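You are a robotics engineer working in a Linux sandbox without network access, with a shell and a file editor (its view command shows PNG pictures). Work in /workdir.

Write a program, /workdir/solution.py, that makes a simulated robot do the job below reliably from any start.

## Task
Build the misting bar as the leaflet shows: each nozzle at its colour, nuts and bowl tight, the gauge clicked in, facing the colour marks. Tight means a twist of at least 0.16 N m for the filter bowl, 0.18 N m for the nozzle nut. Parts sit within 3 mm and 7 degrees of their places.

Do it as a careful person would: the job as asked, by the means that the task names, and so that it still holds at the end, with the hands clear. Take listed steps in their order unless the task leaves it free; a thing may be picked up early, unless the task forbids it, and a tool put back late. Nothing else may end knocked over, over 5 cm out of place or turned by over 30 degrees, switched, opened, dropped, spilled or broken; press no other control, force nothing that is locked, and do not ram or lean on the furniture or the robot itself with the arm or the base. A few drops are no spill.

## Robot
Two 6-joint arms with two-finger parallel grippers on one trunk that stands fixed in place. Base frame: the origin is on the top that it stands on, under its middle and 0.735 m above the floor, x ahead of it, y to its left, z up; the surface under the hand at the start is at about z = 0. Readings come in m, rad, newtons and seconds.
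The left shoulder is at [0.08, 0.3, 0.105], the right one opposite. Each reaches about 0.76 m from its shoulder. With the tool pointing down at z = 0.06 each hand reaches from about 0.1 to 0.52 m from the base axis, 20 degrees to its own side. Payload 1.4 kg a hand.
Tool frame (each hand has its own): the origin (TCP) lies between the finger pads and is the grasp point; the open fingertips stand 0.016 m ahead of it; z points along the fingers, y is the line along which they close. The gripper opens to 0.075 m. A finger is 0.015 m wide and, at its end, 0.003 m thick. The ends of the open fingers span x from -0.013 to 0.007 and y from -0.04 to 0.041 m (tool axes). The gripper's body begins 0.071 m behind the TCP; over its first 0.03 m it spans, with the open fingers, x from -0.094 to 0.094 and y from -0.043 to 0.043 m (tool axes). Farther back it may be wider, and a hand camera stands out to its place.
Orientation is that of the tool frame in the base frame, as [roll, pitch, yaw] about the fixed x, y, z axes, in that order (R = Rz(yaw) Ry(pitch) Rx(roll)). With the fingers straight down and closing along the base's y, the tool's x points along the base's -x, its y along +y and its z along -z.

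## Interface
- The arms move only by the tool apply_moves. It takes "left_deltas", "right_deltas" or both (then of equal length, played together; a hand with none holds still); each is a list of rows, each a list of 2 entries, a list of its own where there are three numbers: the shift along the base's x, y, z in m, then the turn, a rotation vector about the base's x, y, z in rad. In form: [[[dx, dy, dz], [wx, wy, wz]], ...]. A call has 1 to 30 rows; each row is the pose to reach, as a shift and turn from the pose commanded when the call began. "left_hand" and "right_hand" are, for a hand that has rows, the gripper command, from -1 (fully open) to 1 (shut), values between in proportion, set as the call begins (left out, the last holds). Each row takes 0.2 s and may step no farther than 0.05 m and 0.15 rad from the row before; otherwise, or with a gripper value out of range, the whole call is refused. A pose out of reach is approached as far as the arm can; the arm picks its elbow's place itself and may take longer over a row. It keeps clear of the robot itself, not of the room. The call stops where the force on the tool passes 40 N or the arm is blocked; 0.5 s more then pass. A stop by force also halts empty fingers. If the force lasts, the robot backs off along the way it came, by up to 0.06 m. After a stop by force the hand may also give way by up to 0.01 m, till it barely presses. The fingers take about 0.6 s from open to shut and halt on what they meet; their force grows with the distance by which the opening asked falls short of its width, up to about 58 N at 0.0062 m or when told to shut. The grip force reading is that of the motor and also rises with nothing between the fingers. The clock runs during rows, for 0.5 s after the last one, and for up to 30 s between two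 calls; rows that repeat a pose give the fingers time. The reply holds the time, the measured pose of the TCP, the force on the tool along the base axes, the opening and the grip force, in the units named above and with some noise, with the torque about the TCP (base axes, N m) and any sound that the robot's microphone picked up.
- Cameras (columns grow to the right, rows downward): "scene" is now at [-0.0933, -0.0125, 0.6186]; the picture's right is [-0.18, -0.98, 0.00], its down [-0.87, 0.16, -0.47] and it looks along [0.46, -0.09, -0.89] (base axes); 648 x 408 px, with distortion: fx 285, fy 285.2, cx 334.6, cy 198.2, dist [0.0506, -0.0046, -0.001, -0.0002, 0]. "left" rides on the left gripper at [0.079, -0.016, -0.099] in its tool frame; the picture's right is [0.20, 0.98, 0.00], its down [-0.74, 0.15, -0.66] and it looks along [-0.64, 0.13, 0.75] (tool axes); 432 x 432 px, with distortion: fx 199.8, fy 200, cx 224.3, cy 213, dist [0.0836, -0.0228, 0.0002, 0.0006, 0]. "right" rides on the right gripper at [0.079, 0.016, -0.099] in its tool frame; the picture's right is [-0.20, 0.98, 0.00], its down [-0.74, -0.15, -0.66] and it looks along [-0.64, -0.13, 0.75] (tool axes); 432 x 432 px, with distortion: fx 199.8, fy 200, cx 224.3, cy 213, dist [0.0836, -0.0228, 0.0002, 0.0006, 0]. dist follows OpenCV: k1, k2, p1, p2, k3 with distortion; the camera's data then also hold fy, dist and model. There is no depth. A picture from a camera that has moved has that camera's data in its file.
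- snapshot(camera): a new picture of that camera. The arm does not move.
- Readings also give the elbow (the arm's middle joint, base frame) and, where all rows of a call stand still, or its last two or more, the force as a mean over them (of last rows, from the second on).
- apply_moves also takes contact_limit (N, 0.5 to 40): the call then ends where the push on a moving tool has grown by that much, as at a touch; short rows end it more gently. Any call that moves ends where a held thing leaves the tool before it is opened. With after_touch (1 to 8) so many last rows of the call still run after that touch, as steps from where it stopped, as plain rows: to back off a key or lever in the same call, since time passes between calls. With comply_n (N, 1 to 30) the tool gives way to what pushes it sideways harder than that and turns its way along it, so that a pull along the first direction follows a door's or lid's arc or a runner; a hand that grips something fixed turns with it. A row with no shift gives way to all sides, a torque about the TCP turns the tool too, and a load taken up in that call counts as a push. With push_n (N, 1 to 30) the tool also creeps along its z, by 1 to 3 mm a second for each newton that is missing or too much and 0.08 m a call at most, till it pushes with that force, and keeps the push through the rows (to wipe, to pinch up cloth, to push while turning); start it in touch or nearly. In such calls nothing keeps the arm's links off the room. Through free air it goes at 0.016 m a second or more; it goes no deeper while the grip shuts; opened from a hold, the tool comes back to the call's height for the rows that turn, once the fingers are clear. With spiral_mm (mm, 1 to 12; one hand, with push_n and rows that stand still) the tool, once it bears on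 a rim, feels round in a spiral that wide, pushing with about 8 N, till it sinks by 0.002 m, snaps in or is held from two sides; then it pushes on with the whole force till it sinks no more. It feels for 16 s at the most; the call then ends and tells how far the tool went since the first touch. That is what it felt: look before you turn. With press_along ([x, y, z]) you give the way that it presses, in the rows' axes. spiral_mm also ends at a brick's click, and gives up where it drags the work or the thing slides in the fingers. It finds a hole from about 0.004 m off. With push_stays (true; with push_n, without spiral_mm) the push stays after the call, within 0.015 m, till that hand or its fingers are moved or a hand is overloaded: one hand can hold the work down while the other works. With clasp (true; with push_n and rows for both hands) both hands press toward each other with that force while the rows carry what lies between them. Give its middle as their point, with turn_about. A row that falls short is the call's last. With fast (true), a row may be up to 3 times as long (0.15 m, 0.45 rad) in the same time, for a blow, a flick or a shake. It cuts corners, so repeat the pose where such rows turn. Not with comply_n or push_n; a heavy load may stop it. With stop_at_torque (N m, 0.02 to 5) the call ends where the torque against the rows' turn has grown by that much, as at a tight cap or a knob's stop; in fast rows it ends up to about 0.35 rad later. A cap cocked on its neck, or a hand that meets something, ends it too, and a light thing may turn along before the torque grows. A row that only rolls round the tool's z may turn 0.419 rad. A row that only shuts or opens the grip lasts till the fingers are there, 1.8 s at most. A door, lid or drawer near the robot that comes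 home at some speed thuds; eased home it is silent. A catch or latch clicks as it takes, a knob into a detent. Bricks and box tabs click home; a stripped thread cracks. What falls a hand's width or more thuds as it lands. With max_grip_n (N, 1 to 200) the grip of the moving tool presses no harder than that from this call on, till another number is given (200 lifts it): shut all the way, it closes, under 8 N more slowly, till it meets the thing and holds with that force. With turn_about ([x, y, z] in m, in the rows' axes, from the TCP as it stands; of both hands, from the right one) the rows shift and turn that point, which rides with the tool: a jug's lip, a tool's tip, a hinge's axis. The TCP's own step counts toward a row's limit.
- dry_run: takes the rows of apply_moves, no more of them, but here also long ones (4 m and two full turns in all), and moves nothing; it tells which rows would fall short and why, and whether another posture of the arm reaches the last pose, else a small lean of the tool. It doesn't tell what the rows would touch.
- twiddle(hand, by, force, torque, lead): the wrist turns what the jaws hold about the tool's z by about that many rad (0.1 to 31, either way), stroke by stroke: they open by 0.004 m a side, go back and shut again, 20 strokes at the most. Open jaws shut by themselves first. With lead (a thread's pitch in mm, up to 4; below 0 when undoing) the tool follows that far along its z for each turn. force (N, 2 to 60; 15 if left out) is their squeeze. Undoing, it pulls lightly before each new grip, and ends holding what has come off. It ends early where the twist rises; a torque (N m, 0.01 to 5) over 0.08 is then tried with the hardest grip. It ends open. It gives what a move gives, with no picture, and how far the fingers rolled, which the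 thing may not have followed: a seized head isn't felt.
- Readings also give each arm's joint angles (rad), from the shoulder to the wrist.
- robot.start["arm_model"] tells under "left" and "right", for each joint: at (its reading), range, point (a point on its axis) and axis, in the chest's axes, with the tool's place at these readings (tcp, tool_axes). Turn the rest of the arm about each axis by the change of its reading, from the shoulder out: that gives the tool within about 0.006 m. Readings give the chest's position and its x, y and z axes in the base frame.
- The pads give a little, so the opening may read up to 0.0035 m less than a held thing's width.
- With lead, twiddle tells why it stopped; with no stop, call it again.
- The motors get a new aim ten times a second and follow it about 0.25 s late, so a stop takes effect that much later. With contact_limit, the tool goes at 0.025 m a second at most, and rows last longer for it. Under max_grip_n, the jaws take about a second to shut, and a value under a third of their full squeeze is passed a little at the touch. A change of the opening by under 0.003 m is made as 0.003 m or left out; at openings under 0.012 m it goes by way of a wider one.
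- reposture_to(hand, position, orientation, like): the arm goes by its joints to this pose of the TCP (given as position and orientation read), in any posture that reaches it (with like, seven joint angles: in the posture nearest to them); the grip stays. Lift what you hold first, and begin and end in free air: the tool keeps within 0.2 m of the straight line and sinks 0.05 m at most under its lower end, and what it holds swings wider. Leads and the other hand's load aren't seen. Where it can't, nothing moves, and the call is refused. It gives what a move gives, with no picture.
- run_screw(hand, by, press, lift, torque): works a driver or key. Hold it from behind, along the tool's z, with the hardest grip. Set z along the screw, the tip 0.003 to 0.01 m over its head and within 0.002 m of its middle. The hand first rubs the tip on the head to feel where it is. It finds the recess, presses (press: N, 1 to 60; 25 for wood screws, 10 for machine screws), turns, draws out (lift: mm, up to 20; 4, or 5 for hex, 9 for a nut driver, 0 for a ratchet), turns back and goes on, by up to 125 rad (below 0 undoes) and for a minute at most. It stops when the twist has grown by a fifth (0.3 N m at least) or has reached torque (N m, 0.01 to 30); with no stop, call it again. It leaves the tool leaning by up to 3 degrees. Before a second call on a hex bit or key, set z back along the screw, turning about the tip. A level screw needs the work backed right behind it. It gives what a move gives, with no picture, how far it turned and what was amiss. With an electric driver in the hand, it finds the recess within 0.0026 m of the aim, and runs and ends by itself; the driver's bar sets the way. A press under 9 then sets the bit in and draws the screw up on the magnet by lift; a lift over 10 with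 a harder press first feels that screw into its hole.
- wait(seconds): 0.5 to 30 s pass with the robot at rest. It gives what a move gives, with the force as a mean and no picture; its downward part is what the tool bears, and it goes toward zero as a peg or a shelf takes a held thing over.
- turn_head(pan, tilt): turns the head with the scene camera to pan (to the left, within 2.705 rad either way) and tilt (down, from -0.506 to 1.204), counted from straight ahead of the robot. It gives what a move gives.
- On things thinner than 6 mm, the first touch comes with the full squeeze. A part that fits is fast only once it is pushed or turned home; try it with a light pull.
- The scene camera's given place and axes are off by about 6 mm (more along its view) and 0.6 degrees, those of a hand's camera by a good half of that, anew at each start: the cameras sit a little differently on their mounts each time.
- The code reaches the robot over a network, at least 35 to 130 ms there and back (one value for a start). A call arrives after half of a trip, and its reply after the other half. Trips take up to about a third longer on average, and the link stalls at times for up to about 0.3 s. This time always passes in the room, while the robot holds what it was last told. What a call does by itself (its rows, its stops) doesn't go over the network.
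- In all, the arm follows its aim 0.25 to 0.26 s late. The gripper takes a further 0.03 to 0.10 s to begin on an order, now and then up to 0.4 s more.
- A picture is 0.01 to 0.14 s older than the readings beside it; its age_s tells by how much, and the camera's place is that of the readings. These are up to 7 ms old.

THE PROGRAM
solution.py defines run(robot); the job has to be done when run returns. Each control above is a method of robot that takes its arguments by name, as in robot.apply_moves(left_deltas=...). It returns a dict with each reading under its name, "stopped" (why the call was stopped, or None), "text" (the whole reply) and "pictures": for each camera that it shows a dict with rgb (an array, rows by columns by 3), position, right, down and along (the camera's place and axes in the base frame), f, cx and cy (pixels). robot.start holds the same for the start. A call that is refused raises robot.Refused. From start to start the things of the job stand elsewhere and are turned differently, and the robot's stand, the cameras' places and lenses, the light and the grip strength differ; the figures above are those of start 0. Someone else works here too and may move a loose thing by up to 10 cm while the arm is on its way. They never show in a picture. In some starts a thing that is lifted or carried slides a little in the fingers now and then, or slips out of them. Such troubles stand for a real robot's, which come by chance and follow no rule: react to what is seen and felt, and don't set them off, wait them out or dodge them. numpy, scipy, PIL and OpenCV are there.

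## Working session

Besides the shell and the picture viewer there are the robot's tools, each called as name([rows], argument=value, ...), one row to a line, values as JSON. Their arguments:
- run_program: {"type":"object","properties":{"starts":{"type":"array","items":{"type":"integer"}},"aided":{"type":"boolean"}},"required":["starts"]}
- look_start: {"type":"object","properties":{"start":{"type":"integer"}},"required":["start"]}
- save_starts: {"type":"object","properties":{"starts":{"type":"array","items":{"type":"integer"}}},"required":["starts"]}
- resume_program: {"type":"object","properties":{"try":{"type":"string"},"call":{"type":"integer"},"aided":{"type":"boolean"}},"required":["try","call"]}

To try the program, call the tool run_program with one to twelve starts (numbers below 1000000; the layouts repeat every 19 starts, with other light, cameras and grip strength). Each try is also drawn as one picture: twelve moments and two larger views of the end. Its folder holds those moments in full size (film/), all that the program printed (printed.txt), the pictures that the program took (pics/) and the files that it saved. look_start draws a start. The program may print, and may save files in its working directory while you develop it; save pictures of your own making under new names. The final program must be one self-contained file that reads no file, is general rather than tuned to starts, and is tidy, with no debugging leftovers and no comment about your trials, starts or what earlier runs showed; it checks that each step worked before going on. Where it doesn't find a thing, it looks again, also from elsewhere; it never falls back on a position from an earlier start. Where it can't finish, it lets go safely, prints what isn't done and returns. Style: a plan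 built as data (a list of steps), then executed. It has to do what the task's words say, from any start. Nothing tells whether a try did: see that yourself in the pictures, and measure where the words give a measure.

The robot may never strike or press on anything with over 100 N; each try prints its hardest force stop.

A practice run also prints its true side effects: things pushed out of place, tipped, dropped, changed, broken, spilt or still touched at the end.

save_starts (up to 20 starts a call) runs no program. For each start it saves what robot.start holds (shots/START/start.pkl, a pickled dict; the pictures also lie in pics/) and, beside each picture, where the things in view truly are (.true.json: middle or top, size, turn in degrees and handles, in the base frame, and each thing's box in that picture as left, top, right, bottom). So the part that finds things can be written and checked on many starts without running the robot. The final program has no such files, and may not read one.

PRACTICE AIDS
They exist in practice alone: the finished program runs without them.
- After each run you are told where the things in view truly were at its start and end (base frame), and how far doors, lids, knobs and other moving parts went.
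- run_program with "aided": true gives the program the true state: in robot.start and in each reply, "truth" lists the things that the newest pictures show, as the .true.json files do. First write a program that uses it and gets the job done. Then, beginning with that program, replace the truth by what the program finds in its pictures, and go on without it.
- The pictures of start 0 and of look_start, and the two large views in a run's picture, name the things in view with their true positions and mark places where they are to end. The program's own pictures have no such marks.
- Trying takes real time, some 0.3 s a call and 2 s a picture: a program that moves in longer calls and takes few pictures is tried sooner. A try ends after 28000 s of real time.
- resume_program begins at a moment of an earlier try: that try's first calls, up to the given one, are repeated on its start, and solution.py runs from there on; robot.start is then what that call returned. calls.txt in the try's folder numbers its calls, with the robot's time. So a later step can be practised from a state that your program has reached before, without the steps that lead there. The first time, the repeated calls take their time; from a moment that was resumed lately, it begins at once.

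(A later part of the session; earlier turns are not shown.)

```bash
cd /workdir && sed -n 150,375p src/m2_vision.py; cat dev/harness.py dev/ed.py dev/p1.py; cat src/devtrace.py
```

```text
    pose: Pose
    footprint: tuple = None
    shadowed: bool = False


# ---------------------------------------------------------------- pictures

def shaded(material, normal):
    return COLOURS[material] * (0.72 + 0.28 * normal[..., 2:])


def muted(colour):
    """Colour with its brightness played down, since shade changes that most."""
    return colour - 0.55 * colour.mean(-1, keepdims=True)


def edge_match(low, high, want_low, want_high):
    """Step from low to high along the expected step, and how much it resembles that step (0 to 0.8)."""
    light = np.clip((low + high).sum(-1, keepdims=True) / (want_low + want_high).sum(-1, keepdims=True), 0.55, 1.15)
    step, want = muted(high - low), light * muted(want_high - want_low)
    grey = want.mean(-1, keepdims=True)
    leeway = 0.6 * norm(want - grey, axis=-1, keepdims=True)
    want = want + np.clip(step.mean(-1, keepdims=True) - grey, -leeway, leeway)
    size = norm(want, axis=-1)
    rise = (step * want).sum(-1) / size
    off = muted(high + low - light * (want_low + want_high)) / 2
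    alike = np.exp(-(off**2).sum(-1) / (2 * (18 + 0.3 * size) ** 2))
    return rise, np.clip(rise / size, 0, 0.8) * np.clip(rise / (norm(step, axis=-1) + 3), 0, 1) ** 2 * alike


def tint(colour):
    grey = colour.mean(-1, keepdims=True)
    return (colour - grey) / (grey + 15)


def tint_match(low, high, want_low, want_high):
    """Like edge_match, but a step also counts where just its tints are as expected, whichever side is the brighter."""
    step, want = high - low, tint(want_high) - tint(want_low)
    rise = norm(muted(step), axis=-1)
    agree = (((tint(high) - tint(low)) * want).sum(-1) + 0.004) / (0.3 * (want**2).sum(-1) + 0.004)
    score = 0.8 * rise / (rise + 25) * np.clip(agree, 0, 1) * (np.minimum(want_low.mean(-1), want_high.mean(-1)) > 50)
    return rise, np.maximum(score, edge_match(low, high, want_low, want_high)[1])


@dataclass
class Outline:
    """Visible edge samples of a body: its own coordinates, picture normals and the colours on both sides."""
    points: np.ndarray
    normals: np.ndarray
    low: np.ndarray
    high: np.ndarray
    piece: np.ndarray


class View:
    """One picture, white balanced, with its camera's pose and the robot's parts that show in it."""

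    def __init__(self, picture, gains=1.0):
        self.image = picture["rgb"].astype(np.float32) * np.float32(gains)
        self.focal = np.array([picture["f"], picture.get("fy", picture["f"])])
        self.centre = np.array([picture["cx"], picture["cy"]])
        self.distortion = np.array(picture.get("dist", np.zeros(5)), float)
        axes = np.array([picture["right"], picture["down"], picture["along"]]).T
        self.pose = Pose(picture["position"], Rotation.from_matrix(axes).as_matrix())
        self.robot = []
        self.arm = self.links = self.number = None

    def carry(self, pose):
        """Moves the camera, and the hand that it rides on."""
        self.robot[0].pose = pose @ self.pose.inv @ self.robot[0].pose
        self.pose = pose

    def _bend(self, n):
        k1, k2, p1, p2 = self.distortion[:4]
        x, y = n[..., 0], n[..., 1]
        r = np.minimum(x * x + y * y, 3.0)
        g = 1 + k1 * r + k2 * r * r
        return np.stack([x * g + 2 * p1 * x * y + p2 * (r + 2 * x * x),
                         y * g + p1 * (r + 2 * y * y) + 2 * p2 * x * y], -1)

    def pixel(self, points):
        local = (points - self.pose.p) @ self.pose.R
        return self._bend(local[..., :2] / np.maximum(local[..., 2:], 1e-4)) * self.focal + self.centre

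    def ray(self, uv):
        seen = (np.asarray(uv, float) - self.centre) / self.focal
        n = seen.copy()
        for _ in range(4):
            n += seen - self._bend(n)
        return unit(np.concatenate([n, np.ones_like(n[..., :1])], -1) @ self.pose.R.T)

    def at_height(self, uv, z):
        ray = self.ray(uv)
        return self.pose.p + ray * ((z - self.pose.p[2]) / np.minimum(ray[..., 2:], -1e-3))

    def inside(self, uv, margin):
        return (uv > margin).all(-1) & (uv < np.array(self.image.shape[1::-1]) - 1 - margin).all(-1)

    def sample(self, uv):
        uv = uv.astype(np.float32)
        return cv2.remap(self.image, uv[..., 0], uv[..., 1], cv2.INTER_LINEAR, borderMode=cv2.BORDER_REPLICATE)

    def cast(self, bodies, rays):
        """Distance, body, piece, material and normal of what each ray meets; the table lies under all."""
        depth = np.where(rays[:, 2] < -0.05, self.pose.p[2] / np.maximum(-rays[:, 2], 0.05), 9.0)
        material = np.where(depth < 1.2, MATERIAL["table"], MATERIAL["unknown"])
        who, piece, normal = np.full(len(rays), -1), np.full(len(rays), -1), np.tile(Z, (len(rays), 1))
        for j, body in enumerate(bodies):
            v, R = body.pose.p - self.pose.p, body.pose.R
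            if v @ v > body.model.radius**2 and not (rays @ v > np.sqrt(v @ v - body.model.radius**2)).any():
                continue
            t, k, n = body.model.cast(-v @ R, rays @ R)
            hit = t < depth
            depth[hit], who[hit], piece[hit], normal[hit] = t[hit], j, k[hit], n[hit] @ R.T
            material[hit] = body.model.material[k[hit]]
        return depth, who, piece, material, normal

    def outline(self, body, world, gap=3.0):
        piece, points, tangents = body.model.edges(body.pose.inv(self.pose.p), gap / self.focal[0])
        keep = self.inside(self.pixel(body.pose(points)), 5)
        piece, points, tangents = piece[keep], points[keep], tangents[keep]
        place = body.pose(points)
        uv = self.pixel(place)
        normals = unit(self.pixel(place + 1e-4 * tangents @ body.pose.R.T) - uv) @ [[0, 1], [-1, 0]]
        bodies = [body] + [b for b in world + self.robot if b is not body]
        rays = self.ray(np.concatenate([uv + e * normals for e in (-0.15, 0.15, -1.2, 1.2)]))
        depth, who, hit, material, N = (x.reshape(4, len(uv), *x.shape[1:]) for x in self.cast(bodies, rays))
        far = norm(place - self.pose.p, axis=1)
        slack = 0.004 + 0.01 * far
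        own = ((who[:2] == 0) & (hit[:2] == piece) & (abs(depth[:2] - far) < slack)).any(0)
        sharp = (material[0] != material[1]) | ((N[0] * N[1]).sum(1) < 0.5)
        low, high = shaded(material[2], N[2]), shaded(material[3], N[3])
        foreign = ((material == MATERIAL["unknown"]) | (material == MATERIAL["finger"]) & (who != 0)).any(0)
        telling = (norm(low - high, axis=1) > 22) & ~foreign & (material[:2] == material[2:]).all(0)
        if body.shadowed:
            telling |= (who[0] != who[1]) & (who[:2] == who[2:]).all(0) & (np.maximum(low.mean(1), high.mean(1)) > 70)
        keep = own & sharp & telling & (depth[:2].min(0) > far - slack)
        return Outline(points[keep], normals[keep], low[keep], high[keep], piece[keep])

    def seek(self, body, outline, reach):
        """Where the picture shows each edge sample within reach pixels, and how surely."""
        if not len(outline.points):
            return np.zeros((0, 2)), np.zeros(0)
        uv, n = self.pixel(body.pose(outline.points)), outline.normals
        steps = np.arange(-reach - 2, reach + 2.01, 0.5)
        line, across = uv[:, None] + steps[:, None] * n[:, None], n[:, None] @ [[0, 1], [-1, 0]]
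        profile = (self.sample(line) + self.sample(line + across) + self.sample(line - across)) / 3
        match = tint_match if body.shadowed else edge_match
        rise, score = match(profile[:, :-4], profile[:, 4:], outline.low[:, None], outline.high[:, None])
        steps = steps[2:-2]
        peak = np.zeros(rise.shape, bool)
        peak[:, 2:-2] = (rise[:, 2:-2] >= rise[:, 1:-3]) & (rise[:, 2:-2] >= rise[:, 3:-1])
        score = score * peak * np.exp(-0.7 * (steps / reach) ** 2)
        row, i = np.arange(len(uv)), np.clip(score.argmax(1), 2, len(steps) - 3)
        before, top, after = rise[row, i - 2], rise[row, i], rise[row, i + 2]
        at = steps[i] + np.clip(0.5 * (after - before) / np.maximum(2 * top - before - after, 1e-3), -0.5, 0.5)
        return uv + at[:, None] * n, np.clip(score[row, i] / 0.3, 0, 1) * np.clip(top / 15, 0, 1)

    def best_shift(self, body, world, reach):
        """The shift in pixels that lays the body's outline best on the picture, and the outline's middle."""
        o = self.outline(body, world)
        if len(o.points) < 10:
            return np.zeros(2), self.centre
        contrast = norm(muted(o.high - o.low), axis=1) * (0.3 + 0.7 * (np.arange(len(o.points)) * 0.618 % 1))
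        i = np.argsort(-contrast)[:300]
        uv, n = self.pixel(body.pose(o.points[i])), o.normals[i]
        steps = np.arange(-reach, reach + 1, 2)
        shifts = np.stack(np.meshgrid(steps, steps), -1).reshape(-1, 1, 2)
        score = edge_match(self.sample(shifts + uv - 2 * n), self.sample(shifts + uv + 2 * n), o.low[i], o.high[i])[1]
        score = score.mean(1) * np.exp(-0.1 * (shifts[:, 0] ** 2).sum(1) / reach**2)
        return shifts[score.argmax(), 0], uv.mean(0)


# ---------------------------------------------------------------- fitting models to pictures

@dataclass
class Fit:
    """Share of the outline that the pictures bear out, its sample count and the pose's information matrix."""
    quality: float
    count: int
    information: np.ndarray


def stiffness(sigmas, R=np.eye(3)):
    """Information matrix of a pose with these standard deviations of shift and turn along the axes R."""
    T = np.kron(np.eye(2), R)
    return T @ np.diag(np.array(sigmas, float) ** -2) @ T.T


def fit_body(body, views, world, prior, reaches=(4, 3, 2, 2), anchor=None, gap=2.0):
    """Moves the body until its outline lies on the edges in the views; prior ties it to the anchor pose."""
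    anchor = anchor or body.pose
    for reach in reaches:
        outlines = [view.outline(body, world, gap) for view in views]
        found = [view.seek(body, o, reach) for view, o in zip(views, outlines)]
        sure = np.concatenate([w for _, w in found])
        for step in range(4):
            miss, J = [], []
            for view, o, (seen, _) in zip(views, outlines, found):
                place = body.pose(o.points)
                uv = view.pixel(place)
                slope = np.stack([((view.pixel(place + 1e-5 * e) - uv) * o.normals).sum(1) for e in (X, Y, Z)], 1)
                miss.append(((seen - uv) * o.normals).sum(1))
                J.append(np.c_[slope, np.cross(place - body.pose.p, slope)] / 1e-5)
            miss, J = np.concatenate(miss), np.concatenate(J)
            scale = max(reach / (3 + step), 0.5)
            weight = sure / (1 + (miss / scale) ** 2) ** 2 / (2 * scale) ** 2
            information = J.T @ (J * weight[:, None])
            pull = J.T @ (weight * miss) + prior @ anchor.minus(body.pose)
            body.pose = body.pose.nudged(np.linalg.solve(information + prior, pull))
    return Fit((sure * (abs(miss) < 1)).sum() / max(len(miss), 1), len(miss), information)


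def fit_camera(view, body, world, search=0, sigmas=(0.008,) * 3 + (0.05,) * 3):
    """Moves the view's camera until the body's outline lies on the picture."""
    if search:
        shift, middle = view.best_shift(body, world, search)
        view.carry(view.pose.turned(turn_onto(view.ray(middle + shift), view.ray(middle)), view.pose.p))
    lever = np.eye(6)
    lever[:3, 3:] = np.cross(np.eye(3), view.pose.p - body.pose.p).T
    copy = Body(body.model, body.pose)
    fit = fit_body(copy, [view], [b for b in world if b is not body], lever.T @ stiffness(sigmas) @ lever,
                   (12, 8, 6, 4, 3, 2) if search else (4, 3, 2), gap=3.0)
    view.carry(body.pose @ copy.pose.inv @ view.pose)
    back = np.linalg.inv(lever)
    return Fit(fit.quality, fit.count, back.T @ fit.information @ back)
import os; os.environ['OMP_NUM_THREADS']='1'; os.environ['OPENBLAS_NUM_THREADS']='1'
import sys,json,shutil
cfg=json.load(open('/workdir/dev/cfg.json'))
sys.path.insert(0,'/workdir/src')
from mb_job import *
import traceback
def run(robot):
    cv2.setNumThreads(1); spy=Spy(robot); n=os.getcwd().split('start')[-1].split('_')[0]
    exec(cfg.get('patch',{}).get(n,''),globals())
    try:
        if cfg.get('resume'):
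            job=restore('/workdir/runs/'+cfg['resume'])
        else:
            job=Job(spy); job.prepare()
        only=cfg.get('only',{}).get(n)
        if only:
            full=getattr(job,'full',job.plan); job.full=full; job.plan=[full[i] for i in only]
        job.work(); job.finish()
        log('undone',[s.name for s in job.plan if not job.done(s)])
    except Exception:
        log(traceback.format_exc()); print(traceback.format_exc()[-200:])
    pickle.dump(S.rec,open('rec.pkl','wb'))
    import resource; log('maxrss',resource.getrusage(resource.RUSAGE_SELF).ru_maxrss//1024)
def sub(f,a,b,n=1):
    import glob
    f=glob.glob(f'/workdir/src/{f}*.py')[0]; s=open(f).read(); assert a in s,(f,a); open(f,'w').write(s.replace(a,b,n))
# offline plan test on true layouts (random yaws for lying parts)
import os; os.environ['OMP_NUM_THREADS']='1'
import sys,glob,json,pickle,time,types; sys.path.insert(0,'/workdir/src')
from mb_job import *
KINDS={k.name:k for k in KIT}
def make(s,seed):
    rng=np.random.default_rng(seed); rob=types.SimpleNamespace(start=pickle.load(open(f'/workdir/shots/{s}/start.pkl','rb')))
    arms=[Arm(rob,h) for h in SIDE]; b=Bench(rob,arms); b.floor=0; b.lay_out(Body(bar_model(),Pose(np.r_[RED[s],0]*MM)),MARKS); T={}
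    for f in glob.glob(f'/workdir/shots/{s}/pics/*.true.json'):
        for t in json.load(open(f))['things']: T[t['name'],tuple(t['centre'])]=t
    for t in T.values():
        k=KINDS.get(NAME.get(t['name'],t['name'].replace('mist ','')))
        if not k: continue
        R=about(Z,rng.uniform(0,7))@about(Y,(-1 if k is GAUGE else 1)*t['tilt']*DEG); p=Pose(np.array(t['centre'])-R@k.model.centre,R); part=Part(k.model,p,kind=k); part.pose=b.finder.rest_of(part)[0]; b.parts.append(part)
    return b,Planner(arms)
if __name__=='__main__':
  for s in map(int,sys.argv[1].split(',')):
    b,pl=make(s,int(sys.argv[2])+s); out=[]; t0=time.time()
    for st in make_plan(MARKS):
        P=[p for p in b.parts if p.kind is st.kind and not p.seat]; goal=st.station(b); txt=st.kind.name[:3]+':'
        if P:
            part=min(P,key=lambda p:norm(p.middle-goal.pose.p))
            for n in range(6):
                leg=pl.way(part,goal,b.waystations(part),b.terrain(part),())
                if not leg: txt+='FAIL'; break
                arm,tool,_,_,to=leg; g=S.grasp[0]; G=grasps_of(st.kind); txt+=f"{arm.hand[0].upper()}{G.tilt[g]/DEG:.0f}"+(f"[{S.total:.1f}]" if n==0 and S.total>2.5 else '')
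                arm.part=part; arm.in_hand=G.tool[g].inv; arm.width=G.width[g]
                if pl.put_pose(arm,to,b.terrain(part)) is None: txt+='NOPUT'
                arm.part=None; part.pose=to.pose
                if to is goal: break
                txt+='>'+('h' if to.hole else 'l' if part.tip>.5 else 's')+'>'
        else: part=Part(st.kind.model,goal.pose,kind=st.kind); b.parts.append(part); txt+='?'
        if st.torque:
            k=pl.stroke(st.kind,b.bar.pose(st.seat(st.rest).p),b.terrain(part)); txt+='/'+(f"{k[0].hand[0].upper()}{5*len(k[1].p)}t{angle_between(k[1].axis[0],-Z)/DEG:.0f}" if k else 'NOSTROKE')
        part.seat=st.seat(st.rest); st.part=part; b.move_bar(b.bar.pose); out.append(txt)
    print(s,' '.join(out),f'{time.time()-t0:.0f}s',flush=True)
# development only: logging, overlays, truth comparison
import pickle,time,os,sys,copy
from m2_vision import *
np.set_printoptions(precision=3,suppress=True,linewidth=220)
class S: tiles=[]; views=[]; truth={}; clock=0; f=None; t0=time.time(); page=0; offset=np.zeros(3); calls=0; on=False; verbose=False
def log(*a):
    if not S.on: return
    if S.f is None: S.f=open('log.txt','w')
    print(f'[{S.calls} {S.clock:.0f}s c{time.process_time():.0f}]',*a,file=S.f,flush=True)
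def mm(x): return (np.asarray(x)*1e3).round(1)
def draw(v,items,crop,size):
    im=np.clip(v.image,0,255).astype(np.uint8); x,y,r=[int(round(a)) for a in crop]; x=min(max(x,0),im.shape[1]-1); y=min(max(y,0),im.shape[0]-1)
    im=cv2.copyMakeBorder(im,r,r,r,r,0)[y:y+2*r,x:x+2*r]; o=np.array([x-r,y-r]); scale=size/(2*r); im=cv2.resize(im,(size,size),interpolation=cv2.INTER_CUBIC)
    for uv,c in items:
        for u in uv: cv2.circle(im,tuple(int(x) for x in np.round(np.clip(((u-o+.5)*scale-.5),-9e3,9e3)*8)),5,c,-1,cv2.LINE_AA,3)
    return im
def shot(v,bodies,label,centre=None,radius=.04,size=256):
    if not S.on: return
    crop=(216,216,216) if centre is None else (*v.pixel(centre),min(radius*v.focal[0]/max((centre-v.pose.p)@v.pose.axis,.05),216))
    im=draw(v,[(v.pixel(b.pose(v.outline(b,list(bodies),3.).points)),c) for b,c in zip(bodies,[(255,0,255)]+[(0,255,255)]*20)],crop,size)[::-1,::-1].copy()
    for col,w in (((0,0,0),3),((255,255,0),1)): cv2.putText(im,f'{S.calls} {label}',(3,13),0,.42,col,w,cv2.LINE_AA)
    os.makedirs('tiles',exist_ok=True); cv2.imwrite(f'tiles/{S.page:04d}_{S.calls:04d}_{label.split()[0]}.jpg',im[:,:,::-1],[1,92]); S.page+=1
def keep(v):
    if not S.on: return
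    os.makedirs('views',exist_ok=True); w=copy.copy(v); w.arm=None; w.hand=v.arm.hand; w.width=v.arm.width; w.image=None; w.raw=S.raw; w.gains=(v.image.sum((0,1))/S.raw.sum((0,1),dtype=np.float64)); w.truth=dict(S.seen); w.x=v.arm.rig.x.copy(); w.mount=v.arm.rig.mount
    w.state=[(p.kind.name,p.pose,p.seat) for p in S.bench.parts]; w.bar=S.bench.bar.pose; w.board=S.bench.board.pose; w.held=(v.arm.part.kind.name,v.arm.in_hand) if v.arm.part else None; w.offset=S.offset
    pickle.dump(w,open(f'views/{S.calls:04d}.pkl','wb'))
NAME={'thimble strainer':'strainer','nozzle nut':'nut','filter screen':'screen','filter bowl':'bowl','pressure gauge':'gauge'}
RED=[(376,-8),(376,-58),(326,-58),(326,42),(376,42),(376,-58),(326,242),(376,-108),(376,-8),(376,-108),(376,-108),(376,-108),(376,-8),(376,192),(376,-8),(376,42),(376,-58),(376,-108),(376,-108)]
def to_true(): return Pose(np.r_[RED[int(os.getcwd().split('start')[-1].split('_')[0])%19],0]*1e-3)@S.bench.board.pose.inv
def compare(tag,part,pose=None):
    if not S.on: return
    pose=to_true()@(pose or part.pose); m=pose(part.model.centre); T=[t for t in list(S.seen.values())+list(S.truth.values()) if NAME.get(t['name'],t['name'].replace('mist ',''))==part.kind.name]
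    t=min(T,key=lambda t:norm(np.array(t['centre'])-m)+(0 if t in S.seen.values() else .03)) if T else None
    log(tag,part.kind.name,mm(m),'tip %.0f'%(angle_between(pose.axis,Z)/DEG),*(('| err',mm(m-t['centre']),'tilt',t['tilt'],'yaw',t['yaw'],'true',mm(t['centre'])) if t else ()))
class Spy:
    def __init__(s,robot):
        S.robot=s; s.robot=robot; s.start=robot.start; s.Refused=robot.Refused; S.on=True; S.seen={}; s.take(robot.start)
    def take(s,r):
        S.clock=r.get('clock',S.clock)
        if r.get('pictures'):
            S.raw=list(r['pictures'].values())[0]['rgb']; T=r.get('truth') or []
            S.seen={i:t for i,t in enumerate(T)}
            for t in T: S.truth[t['name'],round(t['centre'][0],2),round(t['centre'][1],2)]=t
    def __getattr__(s,n):
        def f(**k):
            r=getattr(s.robot,n)(**k); S.calls+=1; s.take(r); S.last=r
            extra=[l for l in r.get('text','').split('\n') if l and l.split(':')[0] not in s.start and not l.startswith(('left_','right_','stop')) and 'joints allow' not in l]
            if r.get('stopped') or (extra and n!='snapshot'): log('  <'+n+'>',(r.get('stopped') or '').split('; the comm')[0],' / '.join(extra)[:300])
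            return r
        return f
S.rec=[]
def record(arm):
    if S.on: S.rec.append((S.calls,arm.hand,arm.aim.copy(),arm.q.copy(),arm.force,arm.moment,arm.width))
def _ids():
    import m8_bench as B
    D={'kind '+k.name:k for k in B.KIT}; D.update({'model '+k.name:k.model for k in B.KIT}); D['robot']=S.robot; return D
def checkpoint(job,name):
    if not S.on: return
    log("=====",name)
    if not job.plan: return
    ids={id(v):k for k,v in _ids().items()}; b=job.bench; keep=b._terrain,b.finder; b._terrain=None,None; b.finder=None
    class P(pickle.Pickler):
        def persistent_id(s,o): return ids.get(id(o))
    os.makedirs('ckpt',exist_ok=True); P(open(f'ckpt/{S.calls:04d}.pkl','wb')).dump((job,S.truth,S.calls)); b._terrain,b.finder=keep
    pickle.dump(S.rec,open('rec.pkl','wb'))
def restore(path):
    ids=_ids()
    class U(pickle.Unpickler):
        def persistent_load(s,k): return ids[k]
    job,S.truth,S.calls=U(open(path,'rb')).load(); S.bench=job.bench; job.bench.move_bar(job.bench.bar.pose); return job
```

```bash
cd /workdir && grep -h -E "stroke|  at |trim|heard|torque" runs/013_start4/log.txt | tail -42 | cut -c1-210; grep -h "heard" runs/013_start*/log.txt | cut -c1-200 | head
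```

```text
[340 740s c83]   <apply_moves> stopped in row 3 (left hand): the torque grew by the amount asked 
[340 740s c83]   stroke 0 20 0.0435 0.0432 turned 8 [ 1.1 -0.9 -1.6] [2.4 0.4 2.2] [-0.15 -0.33 -0.12] stopped in row 3 (left hand): the torque grew by the amount asked; the commanded pose is now the measured o
[346 750s c83]   at [ 0.5 -1.4  0.8]
[346 750s c83]    trim [-0.5  1.4] [-0.5  1.4]
[349 761s c83]   stroke 0 32.0 0.0428 0.0428 turned 44 [0.4 0.6 0.1] [ 8.2 -1.7  6.7] [-0.29  0.42  0.09] None
[354 770s c83]   at [ 0.1 -0.2 -1.3]
[354 770s c83]    trim [-0.1  0.2] [-0.1  0.2]
[356 774s c83]   <apply_moves> stopped in row 5 (left hand): the torque grew by the amount asked 
[356 774s c83]   stroke 0 20 0.0418 0.0415 turned 22 [ 1.3  0.2 -2.3] [2.7 0.6 2. ] [-0.27 -0.3  -0.1 ] stopped in row 5 (left hand): the torque grew by the amount asked; the commanded pose is now the measured 
[362 784s c83]   at [-0.3 -0.2  1.5]
[362 784s c83]    trim [0.3 0.2] [0.3 0.2]
[365 793s c84]   stroke 0 32.0 0.0432 0.0432 turned 44 [ 0.4  1.1 -0.3] [5.2 0.6 5.2] [-0.3  -0.05  0.1 ] None
[367 796s c84] stroke left 205 tilt 0
[370 803s c84]   at [-0.4  0.6 -2.6]
[370 803s c84]    trim [ 0.5 -0.6] [ 0.5 -0.6]
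[372 807s c84]   <apply_moves> stopped in row 8 (left hand): the torque grew by the amount asked 
[372 807s c84]   stroke 0 20 0.0425 0.0422 turned 39 [ 1.3  0.3 -3.6] [ 6.  -0.5  4.7] [-0.26 -0.17 -0.09] stopped in row 8 (left hand): the torque grew by the amount asked; the commanded pose is now the measur
[378 816s c84]   at [ 1.3 -0.9  3. ]
[378 816s c84]    trim [-1.3  0.9] [-1.3  0.9]
[381 826s c84]   stroke 0 32.0 0.0418 0.0418 turned 44 [1.3 0.1 2. ] [ 8.9 -1.5  8.2] [-0.23  0.39  0.12] None
[386 836s c84]   at [ 0.5 -0.5 -0.3]
[386 836s c84]    trim [-0.5  0.5] [-0.5  0.5]
[388 840s c84]   <apply_moves> stopped in row 10 (left hand): the torque grew by the amount asked 
[388 840s c84]   stroke 0 20 0.0428 0.0425 turned 53 [ 1.   0.9 -1.5] [ 5.4 -0.1  4.4] [-0.31 -0.3  -0.1 ] stopped in row 10 (left hand): the torque grew by the amount asked; the commanded pose is now the measu
[394 849s c85]   at [-1.3 -0.9  0.8]
[394 849s c85]    trim [1.2 0.9] [1.2 0.9]
[397 859s c85]   stroke 0 32.0 0.0428 0.0428 turned 44 [-0.1  1.1 -0.4] [ 8.6 -2.   6.2] [-0.26  0.44  0.08] None
[402 870s c85]   at [-0.2 -0.2 -1.8]
[402 870s c85]    trim [0.2 0.2] [0.2 0.2]
[404 872s c85]   <apply_moves> stopped in row 4 (left hand): the torque grew by the amount asked 
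[404 872s c85]   stroke 0 20 0.0425 0.0425 turned 5 [ 1.3 -0.5 -2.4] [4.3 0.4 3. ] [-0.17 -0.35 -0.14] stopped in row 4 (left hand): the torque grew by the amount asked; the commanded pose is now the measured o
[410 882s c85]   at [-0.  -1.2  1.7]
[410 882s c85]    trim [-0.   1.2] [-0.   1.2]
[413 892s c85]   stroke 0 32.0 0.0418 0.0418 turned 44 [0.5 0.5 0.2] [ 5.3 -0.8  6. ] [-0.22  0.1   0.08] None
[418 902s c85]   at [-0.3 -0.9 -2.8]
[418 902s c85]    trim [0.4 0.9] [0.4 0.9]
[420 906s c85]   <apply_moves> stopped in row 8 (left hand): the torque grew by the amount asked 
[420 906s c85]   stroke 0 20 0.0428 0.0428 turned 40 [ 0.4  0.1 -4.4] [4.7 0.9 3.9] [-0.34 -0.31 -0.19] stopped in row 8 (left hand): the torque grew by the amount asked; the commanded pose is now the measured 
[426 915s c86]   at [-0.1  0.   1.3]
[426 915s c86]    trim [0.1 0. ] [0.1 0. ]
[428 920s c86]   <apply_moves> stopped in row 9 (left hand): the torque grew by the amount asked 
[428 920s c86]   stroke 0 32.0 0.0428 0.0425 turned 10 [0.2 0.8 1.2] [ 0.   0.3 -0.3] [-0.06 -0.06  0.03] stopped in row 9 (left hand): the torque grew by the amount asked; the commanded pose is now the measure
[93 217s c48]   <apply_moves> None  / heard: snap
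[282 530s c96]   <apply_moves> None  / heard: snap
[253 502s c93]   <apply_moves> None  / heard: snap
```

```bash
cd /workdir && cat dev/p2.py dev/b4.py | head -70; sed -n 1,150p src/m2_vision.py | grep -n "def \|class " 
```

```text
# can lying parts be fetched at every yaw? 
import sys; sys.path.insert(0,'/workdir/dev'); from p1 import *
for s in map(int,sys.argv[1].split(',')):
    b,pl=make(s,0); plan=make_plan(MARKS)
    for st in plan:
        P=[p for p in b.parts if p.kind is st.kind and not p.seat]; goal=st.station(b)
        if P:
            part=min(P,key=lambda p:norm(p.middle-goal.pose.p))
            if part.tip>.5 and st.kind.name.split()[-1] in sys.argv[2]:
                p0=part.pose; out=[]
                for yaw in range(0,360,30):
                    part.pose=p0.turned(about(Z,yaw*DEG),p0(part.model.centre)); leg=None
                    leg=pl.way(part,goal,b.waystations(part),b.terrain(part),())
                    out.append(f'{S.total:.1f}'+('*' if S.grasp[1] else '')+(str(S.grasp[2]) if S.grasp[2] else '') if leg else 'X')
                print(s,st.kind.name,mm(part.middle),'board',mm(b.board.pose.inv(part.middle))[:2],' '.join(out),flush=True)
            part.pose=goal.pose
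        else: part=Part(st.kind.model,goal.pose,kind=st.kind); b.parts.append(part)
        part.seat=st.seat(st.rest); st.part=part; b.move_bar(b.bar.pose)
import sys; sys.path.insert(0,'/workdir/dev'); from vw import *
from scipy.optimize import least_squares
B,free=pickle.load(open('dev/body.pkl','rb'))
A=B['own']+B['col']; Qa=np.array([b[1] for b in A]); Qb=np.array([b[2] for b in A]); Qf=np.array([f[2] for f in free])
def seg(P,a,b):
    d=b-a; t=np.clip(((P-a[:,None])*d[:,None]).sum(-1)/(d*d).sum(-1)[:,None],0,1); return norm(P-a[:,None]-t[...,None]*d[:,None],axis=-1)
def pre(Q):
    tool,links=chain('left',Q); return tool,links,Q
def parts(x,P):
    tool,(root,elbow,fore,wrist),Q=P
    H=x[:3*NH].reshape(-1,3)*MM; y=x[3*NH:]*MM
    c=tool(np.r_[H[:NS]*[1,-1,1],H]); o=np.ones((len(Q),1))
    G={}
    G['up']=seg(c,root,elbow)-y[0]
    G['col']=seg(c,o*[y[1],0,0],o*[y[2],0,.5])-y[3]
    G['fore']=seg(np.stack([fore,wrist],1),o*[y[1],0,0],o*[y[2],0,.5])-y[4]
    d=abs(c-[.06,.3,0])-y[5:8]; G['plate']=norm(np.maximum(d,0),axis=-1)+np.minimum(d.max(-1),0)-y[10]
    G['disc']=np.maximum(norm(c[...,:2]-[y[11],0],axis=-1)-y[8],c[...,2]-y[9])
    return G
def gap(x,P,T=.001):
    g=np.concatenate(list(parts(x,P).values()),1); m=g.min(1); return m-T*np.log(np.exp(-(g-m[:,None])/T).sum(1))
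H0=[(-8,26,-3),(-27,31,-21),(-76,46,-63),(-7,50,-61),(-46,10,-130),(77,-20,-120),(42,-19,-95)]; NS=5; NH=len(H0)
x0=np.r_[np.ravel(H0),65,19,-143,48,90,54,118,79,123,130,10,-15].astype(float)
Pa,Pb,Pf=pre(Qa),pre(Qb),pre(Qf)
def res(x,T): return np.r_[np.minimum(gap(x,Pa,T),0)*1e3,np.maximum(gap(x,Pb,T),0)*2e3,np.minimum(gap(x,Pf,T),0)*1e3,(x-x0)*.08]
x=x0
for T in (.001,.0003):
    x=least_squares(res,x,args=(T,),loss='soft_l1',f_scale=2,max_nfev=60).x
    r=res(x,T); n=len(A); print(T,np.percentile(r[:n],[0,2,10]).round(1),np.percentile(r[n:2*n]/2,[90,98,100]).round(1),r[2*n:2*n+len(Qf)].min().round(1))
print(x[:3*NH].reshape(-1,3).round(0).tolist()); print(dict(zip('upr colx0 colx1 colr forer px py pz dr dh round dx0'.split(),x[3*NH:].round(0).tolist())))
T=np.array([[1.4,.55,1.48,.28,1.43,-.09],[-.07,-.43,2.48,1.2,1.41,.63],[1.1,-.37,2.46,1.25,1.8,-.53],[1.61,.14,2.35,1.11,2.19,-.81],[-.63,-.66,2.73,.52,1.14,-.64],[1.3,-.25,2.38,1.31,1.82,-.41]])
print({k:mm(g.min(1)) for k,g in parts(x,pre(T)).items()})

for i in np.argsort(-r[n:2*n])[:4]: print((r[n+i]/2).round(1),Qb[i].round(2),mm(Pb[0].p[i]))
17:def lathe(profile, at=(0, 0, 0), axis=Z):
23:def hull(points, material):
27:def box(x, y, z, material):
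31:class Model:
34:    def __init__(self, pieces):
61:    def pieces_at(self, pose):
65:    def _hit_round(self, k, origin, rays):
82:    def _hit_hull(self, k, origin, rays):
91:    def cast(self, origin, rays):
103:    def edges(self, origin, gap):
127:    def distance(self, points):
147:class Body:
```

```bash
cd /workdir && timeout 500 python3 dev/b4.py 2>&1 | cut -c1-400; grep -h -E "stroke|  at |twist|torque" runs/013_start7/log.txt | tail -12 | cut -c1-170; ls runs
```

```text
0.001 [-18.9  -6.1  -3.4] [0.9 3.  7. ] -8.5
0.0003 [-19.2  -6.3  -3.4] [1.  3.1 7. ] -8.6
[[-5.0, 34.0, -6.0], [-35.0, 22.0, -44.0], [-78.0, 50.0, -63.0], [-6.0, 48.0, -64.0], [-46.0, 20.0, -126.0], [81.0, -17.0, -118.0], [25.0, -12.0, -200.0]]
{'upr': 65.0, 'colx0': 18.0, 'colx1': -198.0, 'colr': 64.0, 'forer': -62.0, 'px': 57.0, 'py': 126.0, 'pz': 83.0, 'dr': 12.0, 'dh': 153.0, 'round': -4.0, 'dx0': 108.0}
{'up': array([199.6,  -7.2,  -7.9,  56. ,  15.7,   2.1]), 'col': array([104. , 204.6, 130.6,  60.8, 326.3, 106.6]), 'fore': array([295. , 465.4, 309.7, 180.3, 480.7, 274.5]), 'plate': array([283. ,  26.8,   3.2,  12.1,  -6.8,  -6. ]), 'disc': array([ 70.8, 198. , 153.5,  47.1, 334.8, 128.9])}
7.0 [-1.05  0.25  2.36  1.15  1.16  1.26] [216.9 360.4  18. ]
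6.7 [ 1.47  0.19  1.81  1.41  1.97 -1.47] [190.2  54.4 114. ]
4.2 [ 1.31  0.2   1.96  1.33  0.83 -1.26] [37.7 65.4 72.2]
3.5 [-1.5  -0.21  2.55  1.26  0.79  1.13] [211.7 384.   97.4]
[247 537s c65]   stroke 0 20 0.0426 0.0414 turned 200 [-1.3 -0.7 -1.5] [ 5.  -2.9  4.8] [-0.19 -0.11  0.11] None
[249 544s c65]   at [-2.7  2.1 -6.2]
[253 551s c65]   <apply_moves> stopped in row 4 (left hand): the torque grew by the amount asked 
[253 551s c65]   stroke 1 20 0.0433 0.0433 turned 6 [ 2.1  1.1 -6.9] [ 4.7 -3.7  4.9] [-0.15 -0.08 -0.1 ] stopped in row 4 (left hand): the torque grew by the amount aske
[259 561s c65]   at [-4.1  1.9 -0.7]
[263 573s c65]   stroke 0 32.0 0.0429 0.0429 turned 44 [-0.2  0.8 -1.2] [1.1 0.1 2.2] [-0.08 -0.03  0.1 ] None
[268 583s c65]   at [ 3.1 -2.1  4. ]
[272 597s c65]   <apply_moves> stopped in row 27 (left hand): the torque grew by the amount asked 
[272 597s c65]   stroke 0 20 0.0426 0.0422 turned 184 [-0.2  0.  -0.3] [-4.3  5.6 -0.4] [ 0.17  0.25 -0.33] stopped in row 27 (left hand): the torque grew by the amount a
[278 607s c66]   at [ 1.3 -1.6  4.6]
[282 614s c66]   <apply_moves> stopped in row 6 (left hand): the torque grew by the amount asked 
[282 614s c66]   stroke 0 32.0 0.0418 0.0418 turned 4 [0.1 0.1 2.2] [ 1.8 -1.   1.7] [-0.05 -0.04 -0.11] stopped in row 6 (left hand): the torque grew by the amount asked
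002_start0
003_start0
004_start0
004_start1
004_start2
004_start3
005_start0
005_start3
006_start0
006_start3
007_start0
007_start3
008_start0
008_start1
008_start6
009_start0
009_start4
009_start7
009_start9
010_start15
010_start4
011_start6
012_start0
012_start1
012_start2
012_start4
012_start6
012_start7
013_start0
013_start1
013_start11
013_start15
013_start17
013_start2
013_start3
013_start4
013_start7
013_start9
014_start13
014_start6
```

```bash
cd /workdir && grep -h -E "<apply_moves> [^N]|<repost" runs/01[23]_start*/log.txt | grep -v "torque grew" | sed 's/^\[[^]]*\]//' | cut -c1-260 | sort | uniq -c | sort -rn | head -20; grep -n -B6 -A8 "blocked" runs/013_start17/log.txt | cut -c1-200 | head -50
```

```text
      6    <apply_moves> stopped in row 2 (left hand): the arm was blocked (hand on something outside) 
      5    <apply_moves> stopped in row 14 (right hand): the held thing left the tool; the commanded pose is now the measured one 
      4    <apply_moves> stopped in row 4 (left hand): the arm was blocked (forearm on something outside)  / the left forearm leant on something, up to 54 N / hardest press of base, trunk or arm so far: 53 N
      4    <apply_moves> stopped in row 16 (right hand): the held thing left the tool; the commanded pose is now the measured one 
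      3    <apply_moves> stopped in row 4 (left hand): the arm was blocked (forearm on something outside)  / the left forearm leant on something, up to 55 N / hardest press of base, trunk or arm so far: 57 N
      3    <apply_moves> stopped in row 13 (right hand): the held thing left the tool; the commanded pose is now the measured one 
      3    <apply_moves> stopped in row 12 (right hand): the held thing left the tool; the commanded pose is now the measured one 
      2    <apply_moves> stopped in row 4 (left hand): the held thing left the tool; the commanded pose is now the measured one 
      2    <apply_moves> stopped in row 4 (left hand): the arm was blocked (forearm on something outside)  / the left forearm leant on something, up to 54 N / hardest press of base, trunk or arm so far: 57 N
      2    <apply_moves> stopped in row 17 (right hand): the held thing left the tool; the commanded pose is now the measured one 
      2    <apply_moves> stopped in row 12 (left hand): the held thing left the tool; the commanded pose is now the measured one 
      2    <apply_moves> stopped in row 1 (left hand): the arm was blocked (hand on something outside) 
      1    <apply_moves> stopped in row 9 (left hand): the held thing left the tool; the commanded pose is now the measured one 
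      1    <apply_moves> stopped in row 4 (left hand): the held thing left the tool 
      1    <apply_moves> stopped in row 4 (left hand): the arm was blocked (forearm on something outside) left hand out of reach, approached as far as the arm can: row 3 (row 3: the arm would meet the robot's body; short by 0.006 m and 0.052 rad) / the left forearm le
      1    <apply_moves> stopped in row 4 (left hand): the arm was blocked (forearm on something outside)  / the left forearm leant on something, up to 58 N / hardest press of base, trunk or arm so far: 57 N
      1    <apply_moves> stopped in row 4 (left hand): the arm was blocked (forearm on something outside)  / the left forearm leant on something, up to 56 N / hardest press of base, trunk or arm so far: 57 N
      1    <apply_moves> stopped in row 3 (left hand): the arm was blocked (forearm on something outside)  / the left forearm leant on something, up to 40 N / hardest press of base, trunk or arm so far: 39 N
      1    <apply_moves> stopped in row 19 (right hand): the held thing left the tool; the commanded pose is now the measured one 
      1    <apply_moves> stopped in row 19 (left hand): the held thing left the tool; the commanded pose is now the measured one 
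224-[270 528s c83] ===== strainer in the blue port
225-[270 528s c84] --- leg left tilt -20 style 3 (0, 0) total 4.1 [ 1.09 -0.16  2.5   1.14  1.78 -0.51] (array([239.4, 158.4,  13.2]), True)
226-[272 535s c84]   <apply_moves> None left hand out of reach, approached as far as the arm can: row 21 (row 21: the arm would meet the robot's body; short by 0.003 m and 0.035 rad)
227-[272 535s c84] !!! the left arm was stopped: out of reach
228-[273 536s c84]   <apply_moves> None left hand out of reach, approached as far as the arm can: row 1 (row 1: the arm would meet the robot's body; short by 0.006 m and 0.052 rad)
229-[273 536s c84] !!! the left arm was stopped: out of reach
230:[274 537s c84]   <apply_moves> stopped in row 3 (left hand): the arm was blocked (forearm on something outside)  / the left forearm leant on something, up to 40 N / hardest press of base, trunk or
231:[274 537s c84] !!! the left arm was stopped: stopped in row 3 (left hand): the arm was blocked (forearm on something outside); the commanded pose is now the measured one
232:[275 538s c84]   <apply_moves> stopped in row 4 (left hand): the arm was blocked (forearm on something outside)  / the left forearm leant on something, up to 54 N / hardest press of base, trunk or
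233:[275 538s c84] !!! the left arm was stopped: stopped in row 4 (left hand): the arm was blocked (forearm on something outside); the commanded pose is now the measured one
234:[276 540s c84]   <apply_moves> stopped in row 4 (left hand): the arm was blocked (forearm on something outside)  / the left forearm leant on something, up to 54 N / hardest press of base, trunk or
235:[276 540s c84] !!! the left arm was stopped: stopped in row 4 (left hand): the arm was blocked (forearm on something outside); the commanded pose is now the measured one
236:[277 541s c84]   <apply_moves> stopped in row 4 (left hand): the arm was blocked (forearm on something outside)  / the left forearm leant on something, up to 54 N / hardest press of base, trunk or
237:[277 541s c84] !!! the left arm was stopped: stopped in row 4 (left hand): the arm was blocked (forearm on something outside); the commanded pose is now the measured one
238:[278 542s c84]   <apply_moves> stopped in row 4 (left hand): the arm was blocked (forearm on something outside)  / the left forearm leant on something, up to 54 N / hardest press of base, trunk or
239:[278 542s c84] !!! the left arm was stopped: stopped in row 4 (left hand): the arm was blocked (forearm on something outside); the commanded pose is now the measured one
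240:[279 544s c84]   <apply_moves> stopped in row 4 (left hand): the arm was blocked (forearm on something outside)  / the left forearm leant on something, up to 58 N / hardest press of base, trunk or
241:[279 544s c84] !!! the left arm was stopped: stopped in row 4 (left hand): the arm was blocked (forearm on something outside); the commanded pose is now the measured one
242:[280 545s c84]   <apply_moves> stopped in row 4 (left hand): the arm was blocked (forearm on something outside)  / the left forearm leant on something, up to 56 N / hardest press of base, trunk or
243:[280 545s c84] !!! the left arm was stopped: stopped in row 4 (left hand): the arm was blocked (forearm on something outside); the commanded pose is now the measured one
244:[281 547s c84]   <apply_moves> stopped in row 4 (left hand): the arm was blocked (forearm on something outside)  / the left forearm leant on something, up to 55 N / hardest press of base, trunk or
245:[281 547s c85] !!! the left arm was stopped: stopped in row 4 (left hand): the arm was blocked (forearm on something outside); the commanded pose is now the measured one
246:[282 548s c85]   <apply_moves> stopped in row 4 (left hand): the arm was blocked (forearm on something outside)  / the left forearm leant on something, up to 55 N / hardest press of base, trunk or
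247:[282 548s c85] !!! the left arm was stopped: stopped in row 4 (left hand): the arm was blocked (forearm on something outside); the commanded pose is now the measured one
248:[283 550s c85]   <apply_moves> stopped in row 4 (left hand): the arm was blocked (forearm on something outside)  / the left forearm leant on something, up to 54 N / hardest press of base, trunk or
249:[283 550s c85] !!! the left arm was stopped: stopped in row 4 (left hand): the arm was blocked (forearm on something outside); the commanded pose is now the measured one
250:[284 551s c85]   <apply_moves> stopped in row 4 (left hand): the arm was blocked (forearm on something outside)  / the left forearm leant on something, up to 55 N / hardest press of base, trunk or
251:[284 551s c85] !!! the left arm was stopped: stopped in row 4 (left hand): the arm was blocked (forearm on something outside); the commanded pose is now the measured one
252:[285 552s c85]   <apply_moves> stopped in row 4 (left hand): the arm was blocked (forearm on something outside)  / the left forearm leant on something, up to 54 N / hardest press of base, trunk or
253:[285 552s c85] !!! the left arm was stopped: stopped in row 4 (left hand): the arm was blocked (forearm on something outside); the commanded pose is now the measured one
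254:[286 554s c85]   <apply_moves> stopped in row 4 (left hand): the arm was blocked (forearm on something outside) left hand out of reach, approached as far as the arm can: row 3 (row 3: the arm woul
255:[286 554s c85] !!! the left arm was stopped: stopped in row 4 (left hand): the arm was blocked (forearm on something outside); the commanded pose is now the measured one
256-[286 554s c85] undone ['strainer in the blue port']
257-[286 554s c85] maxrss 237
```

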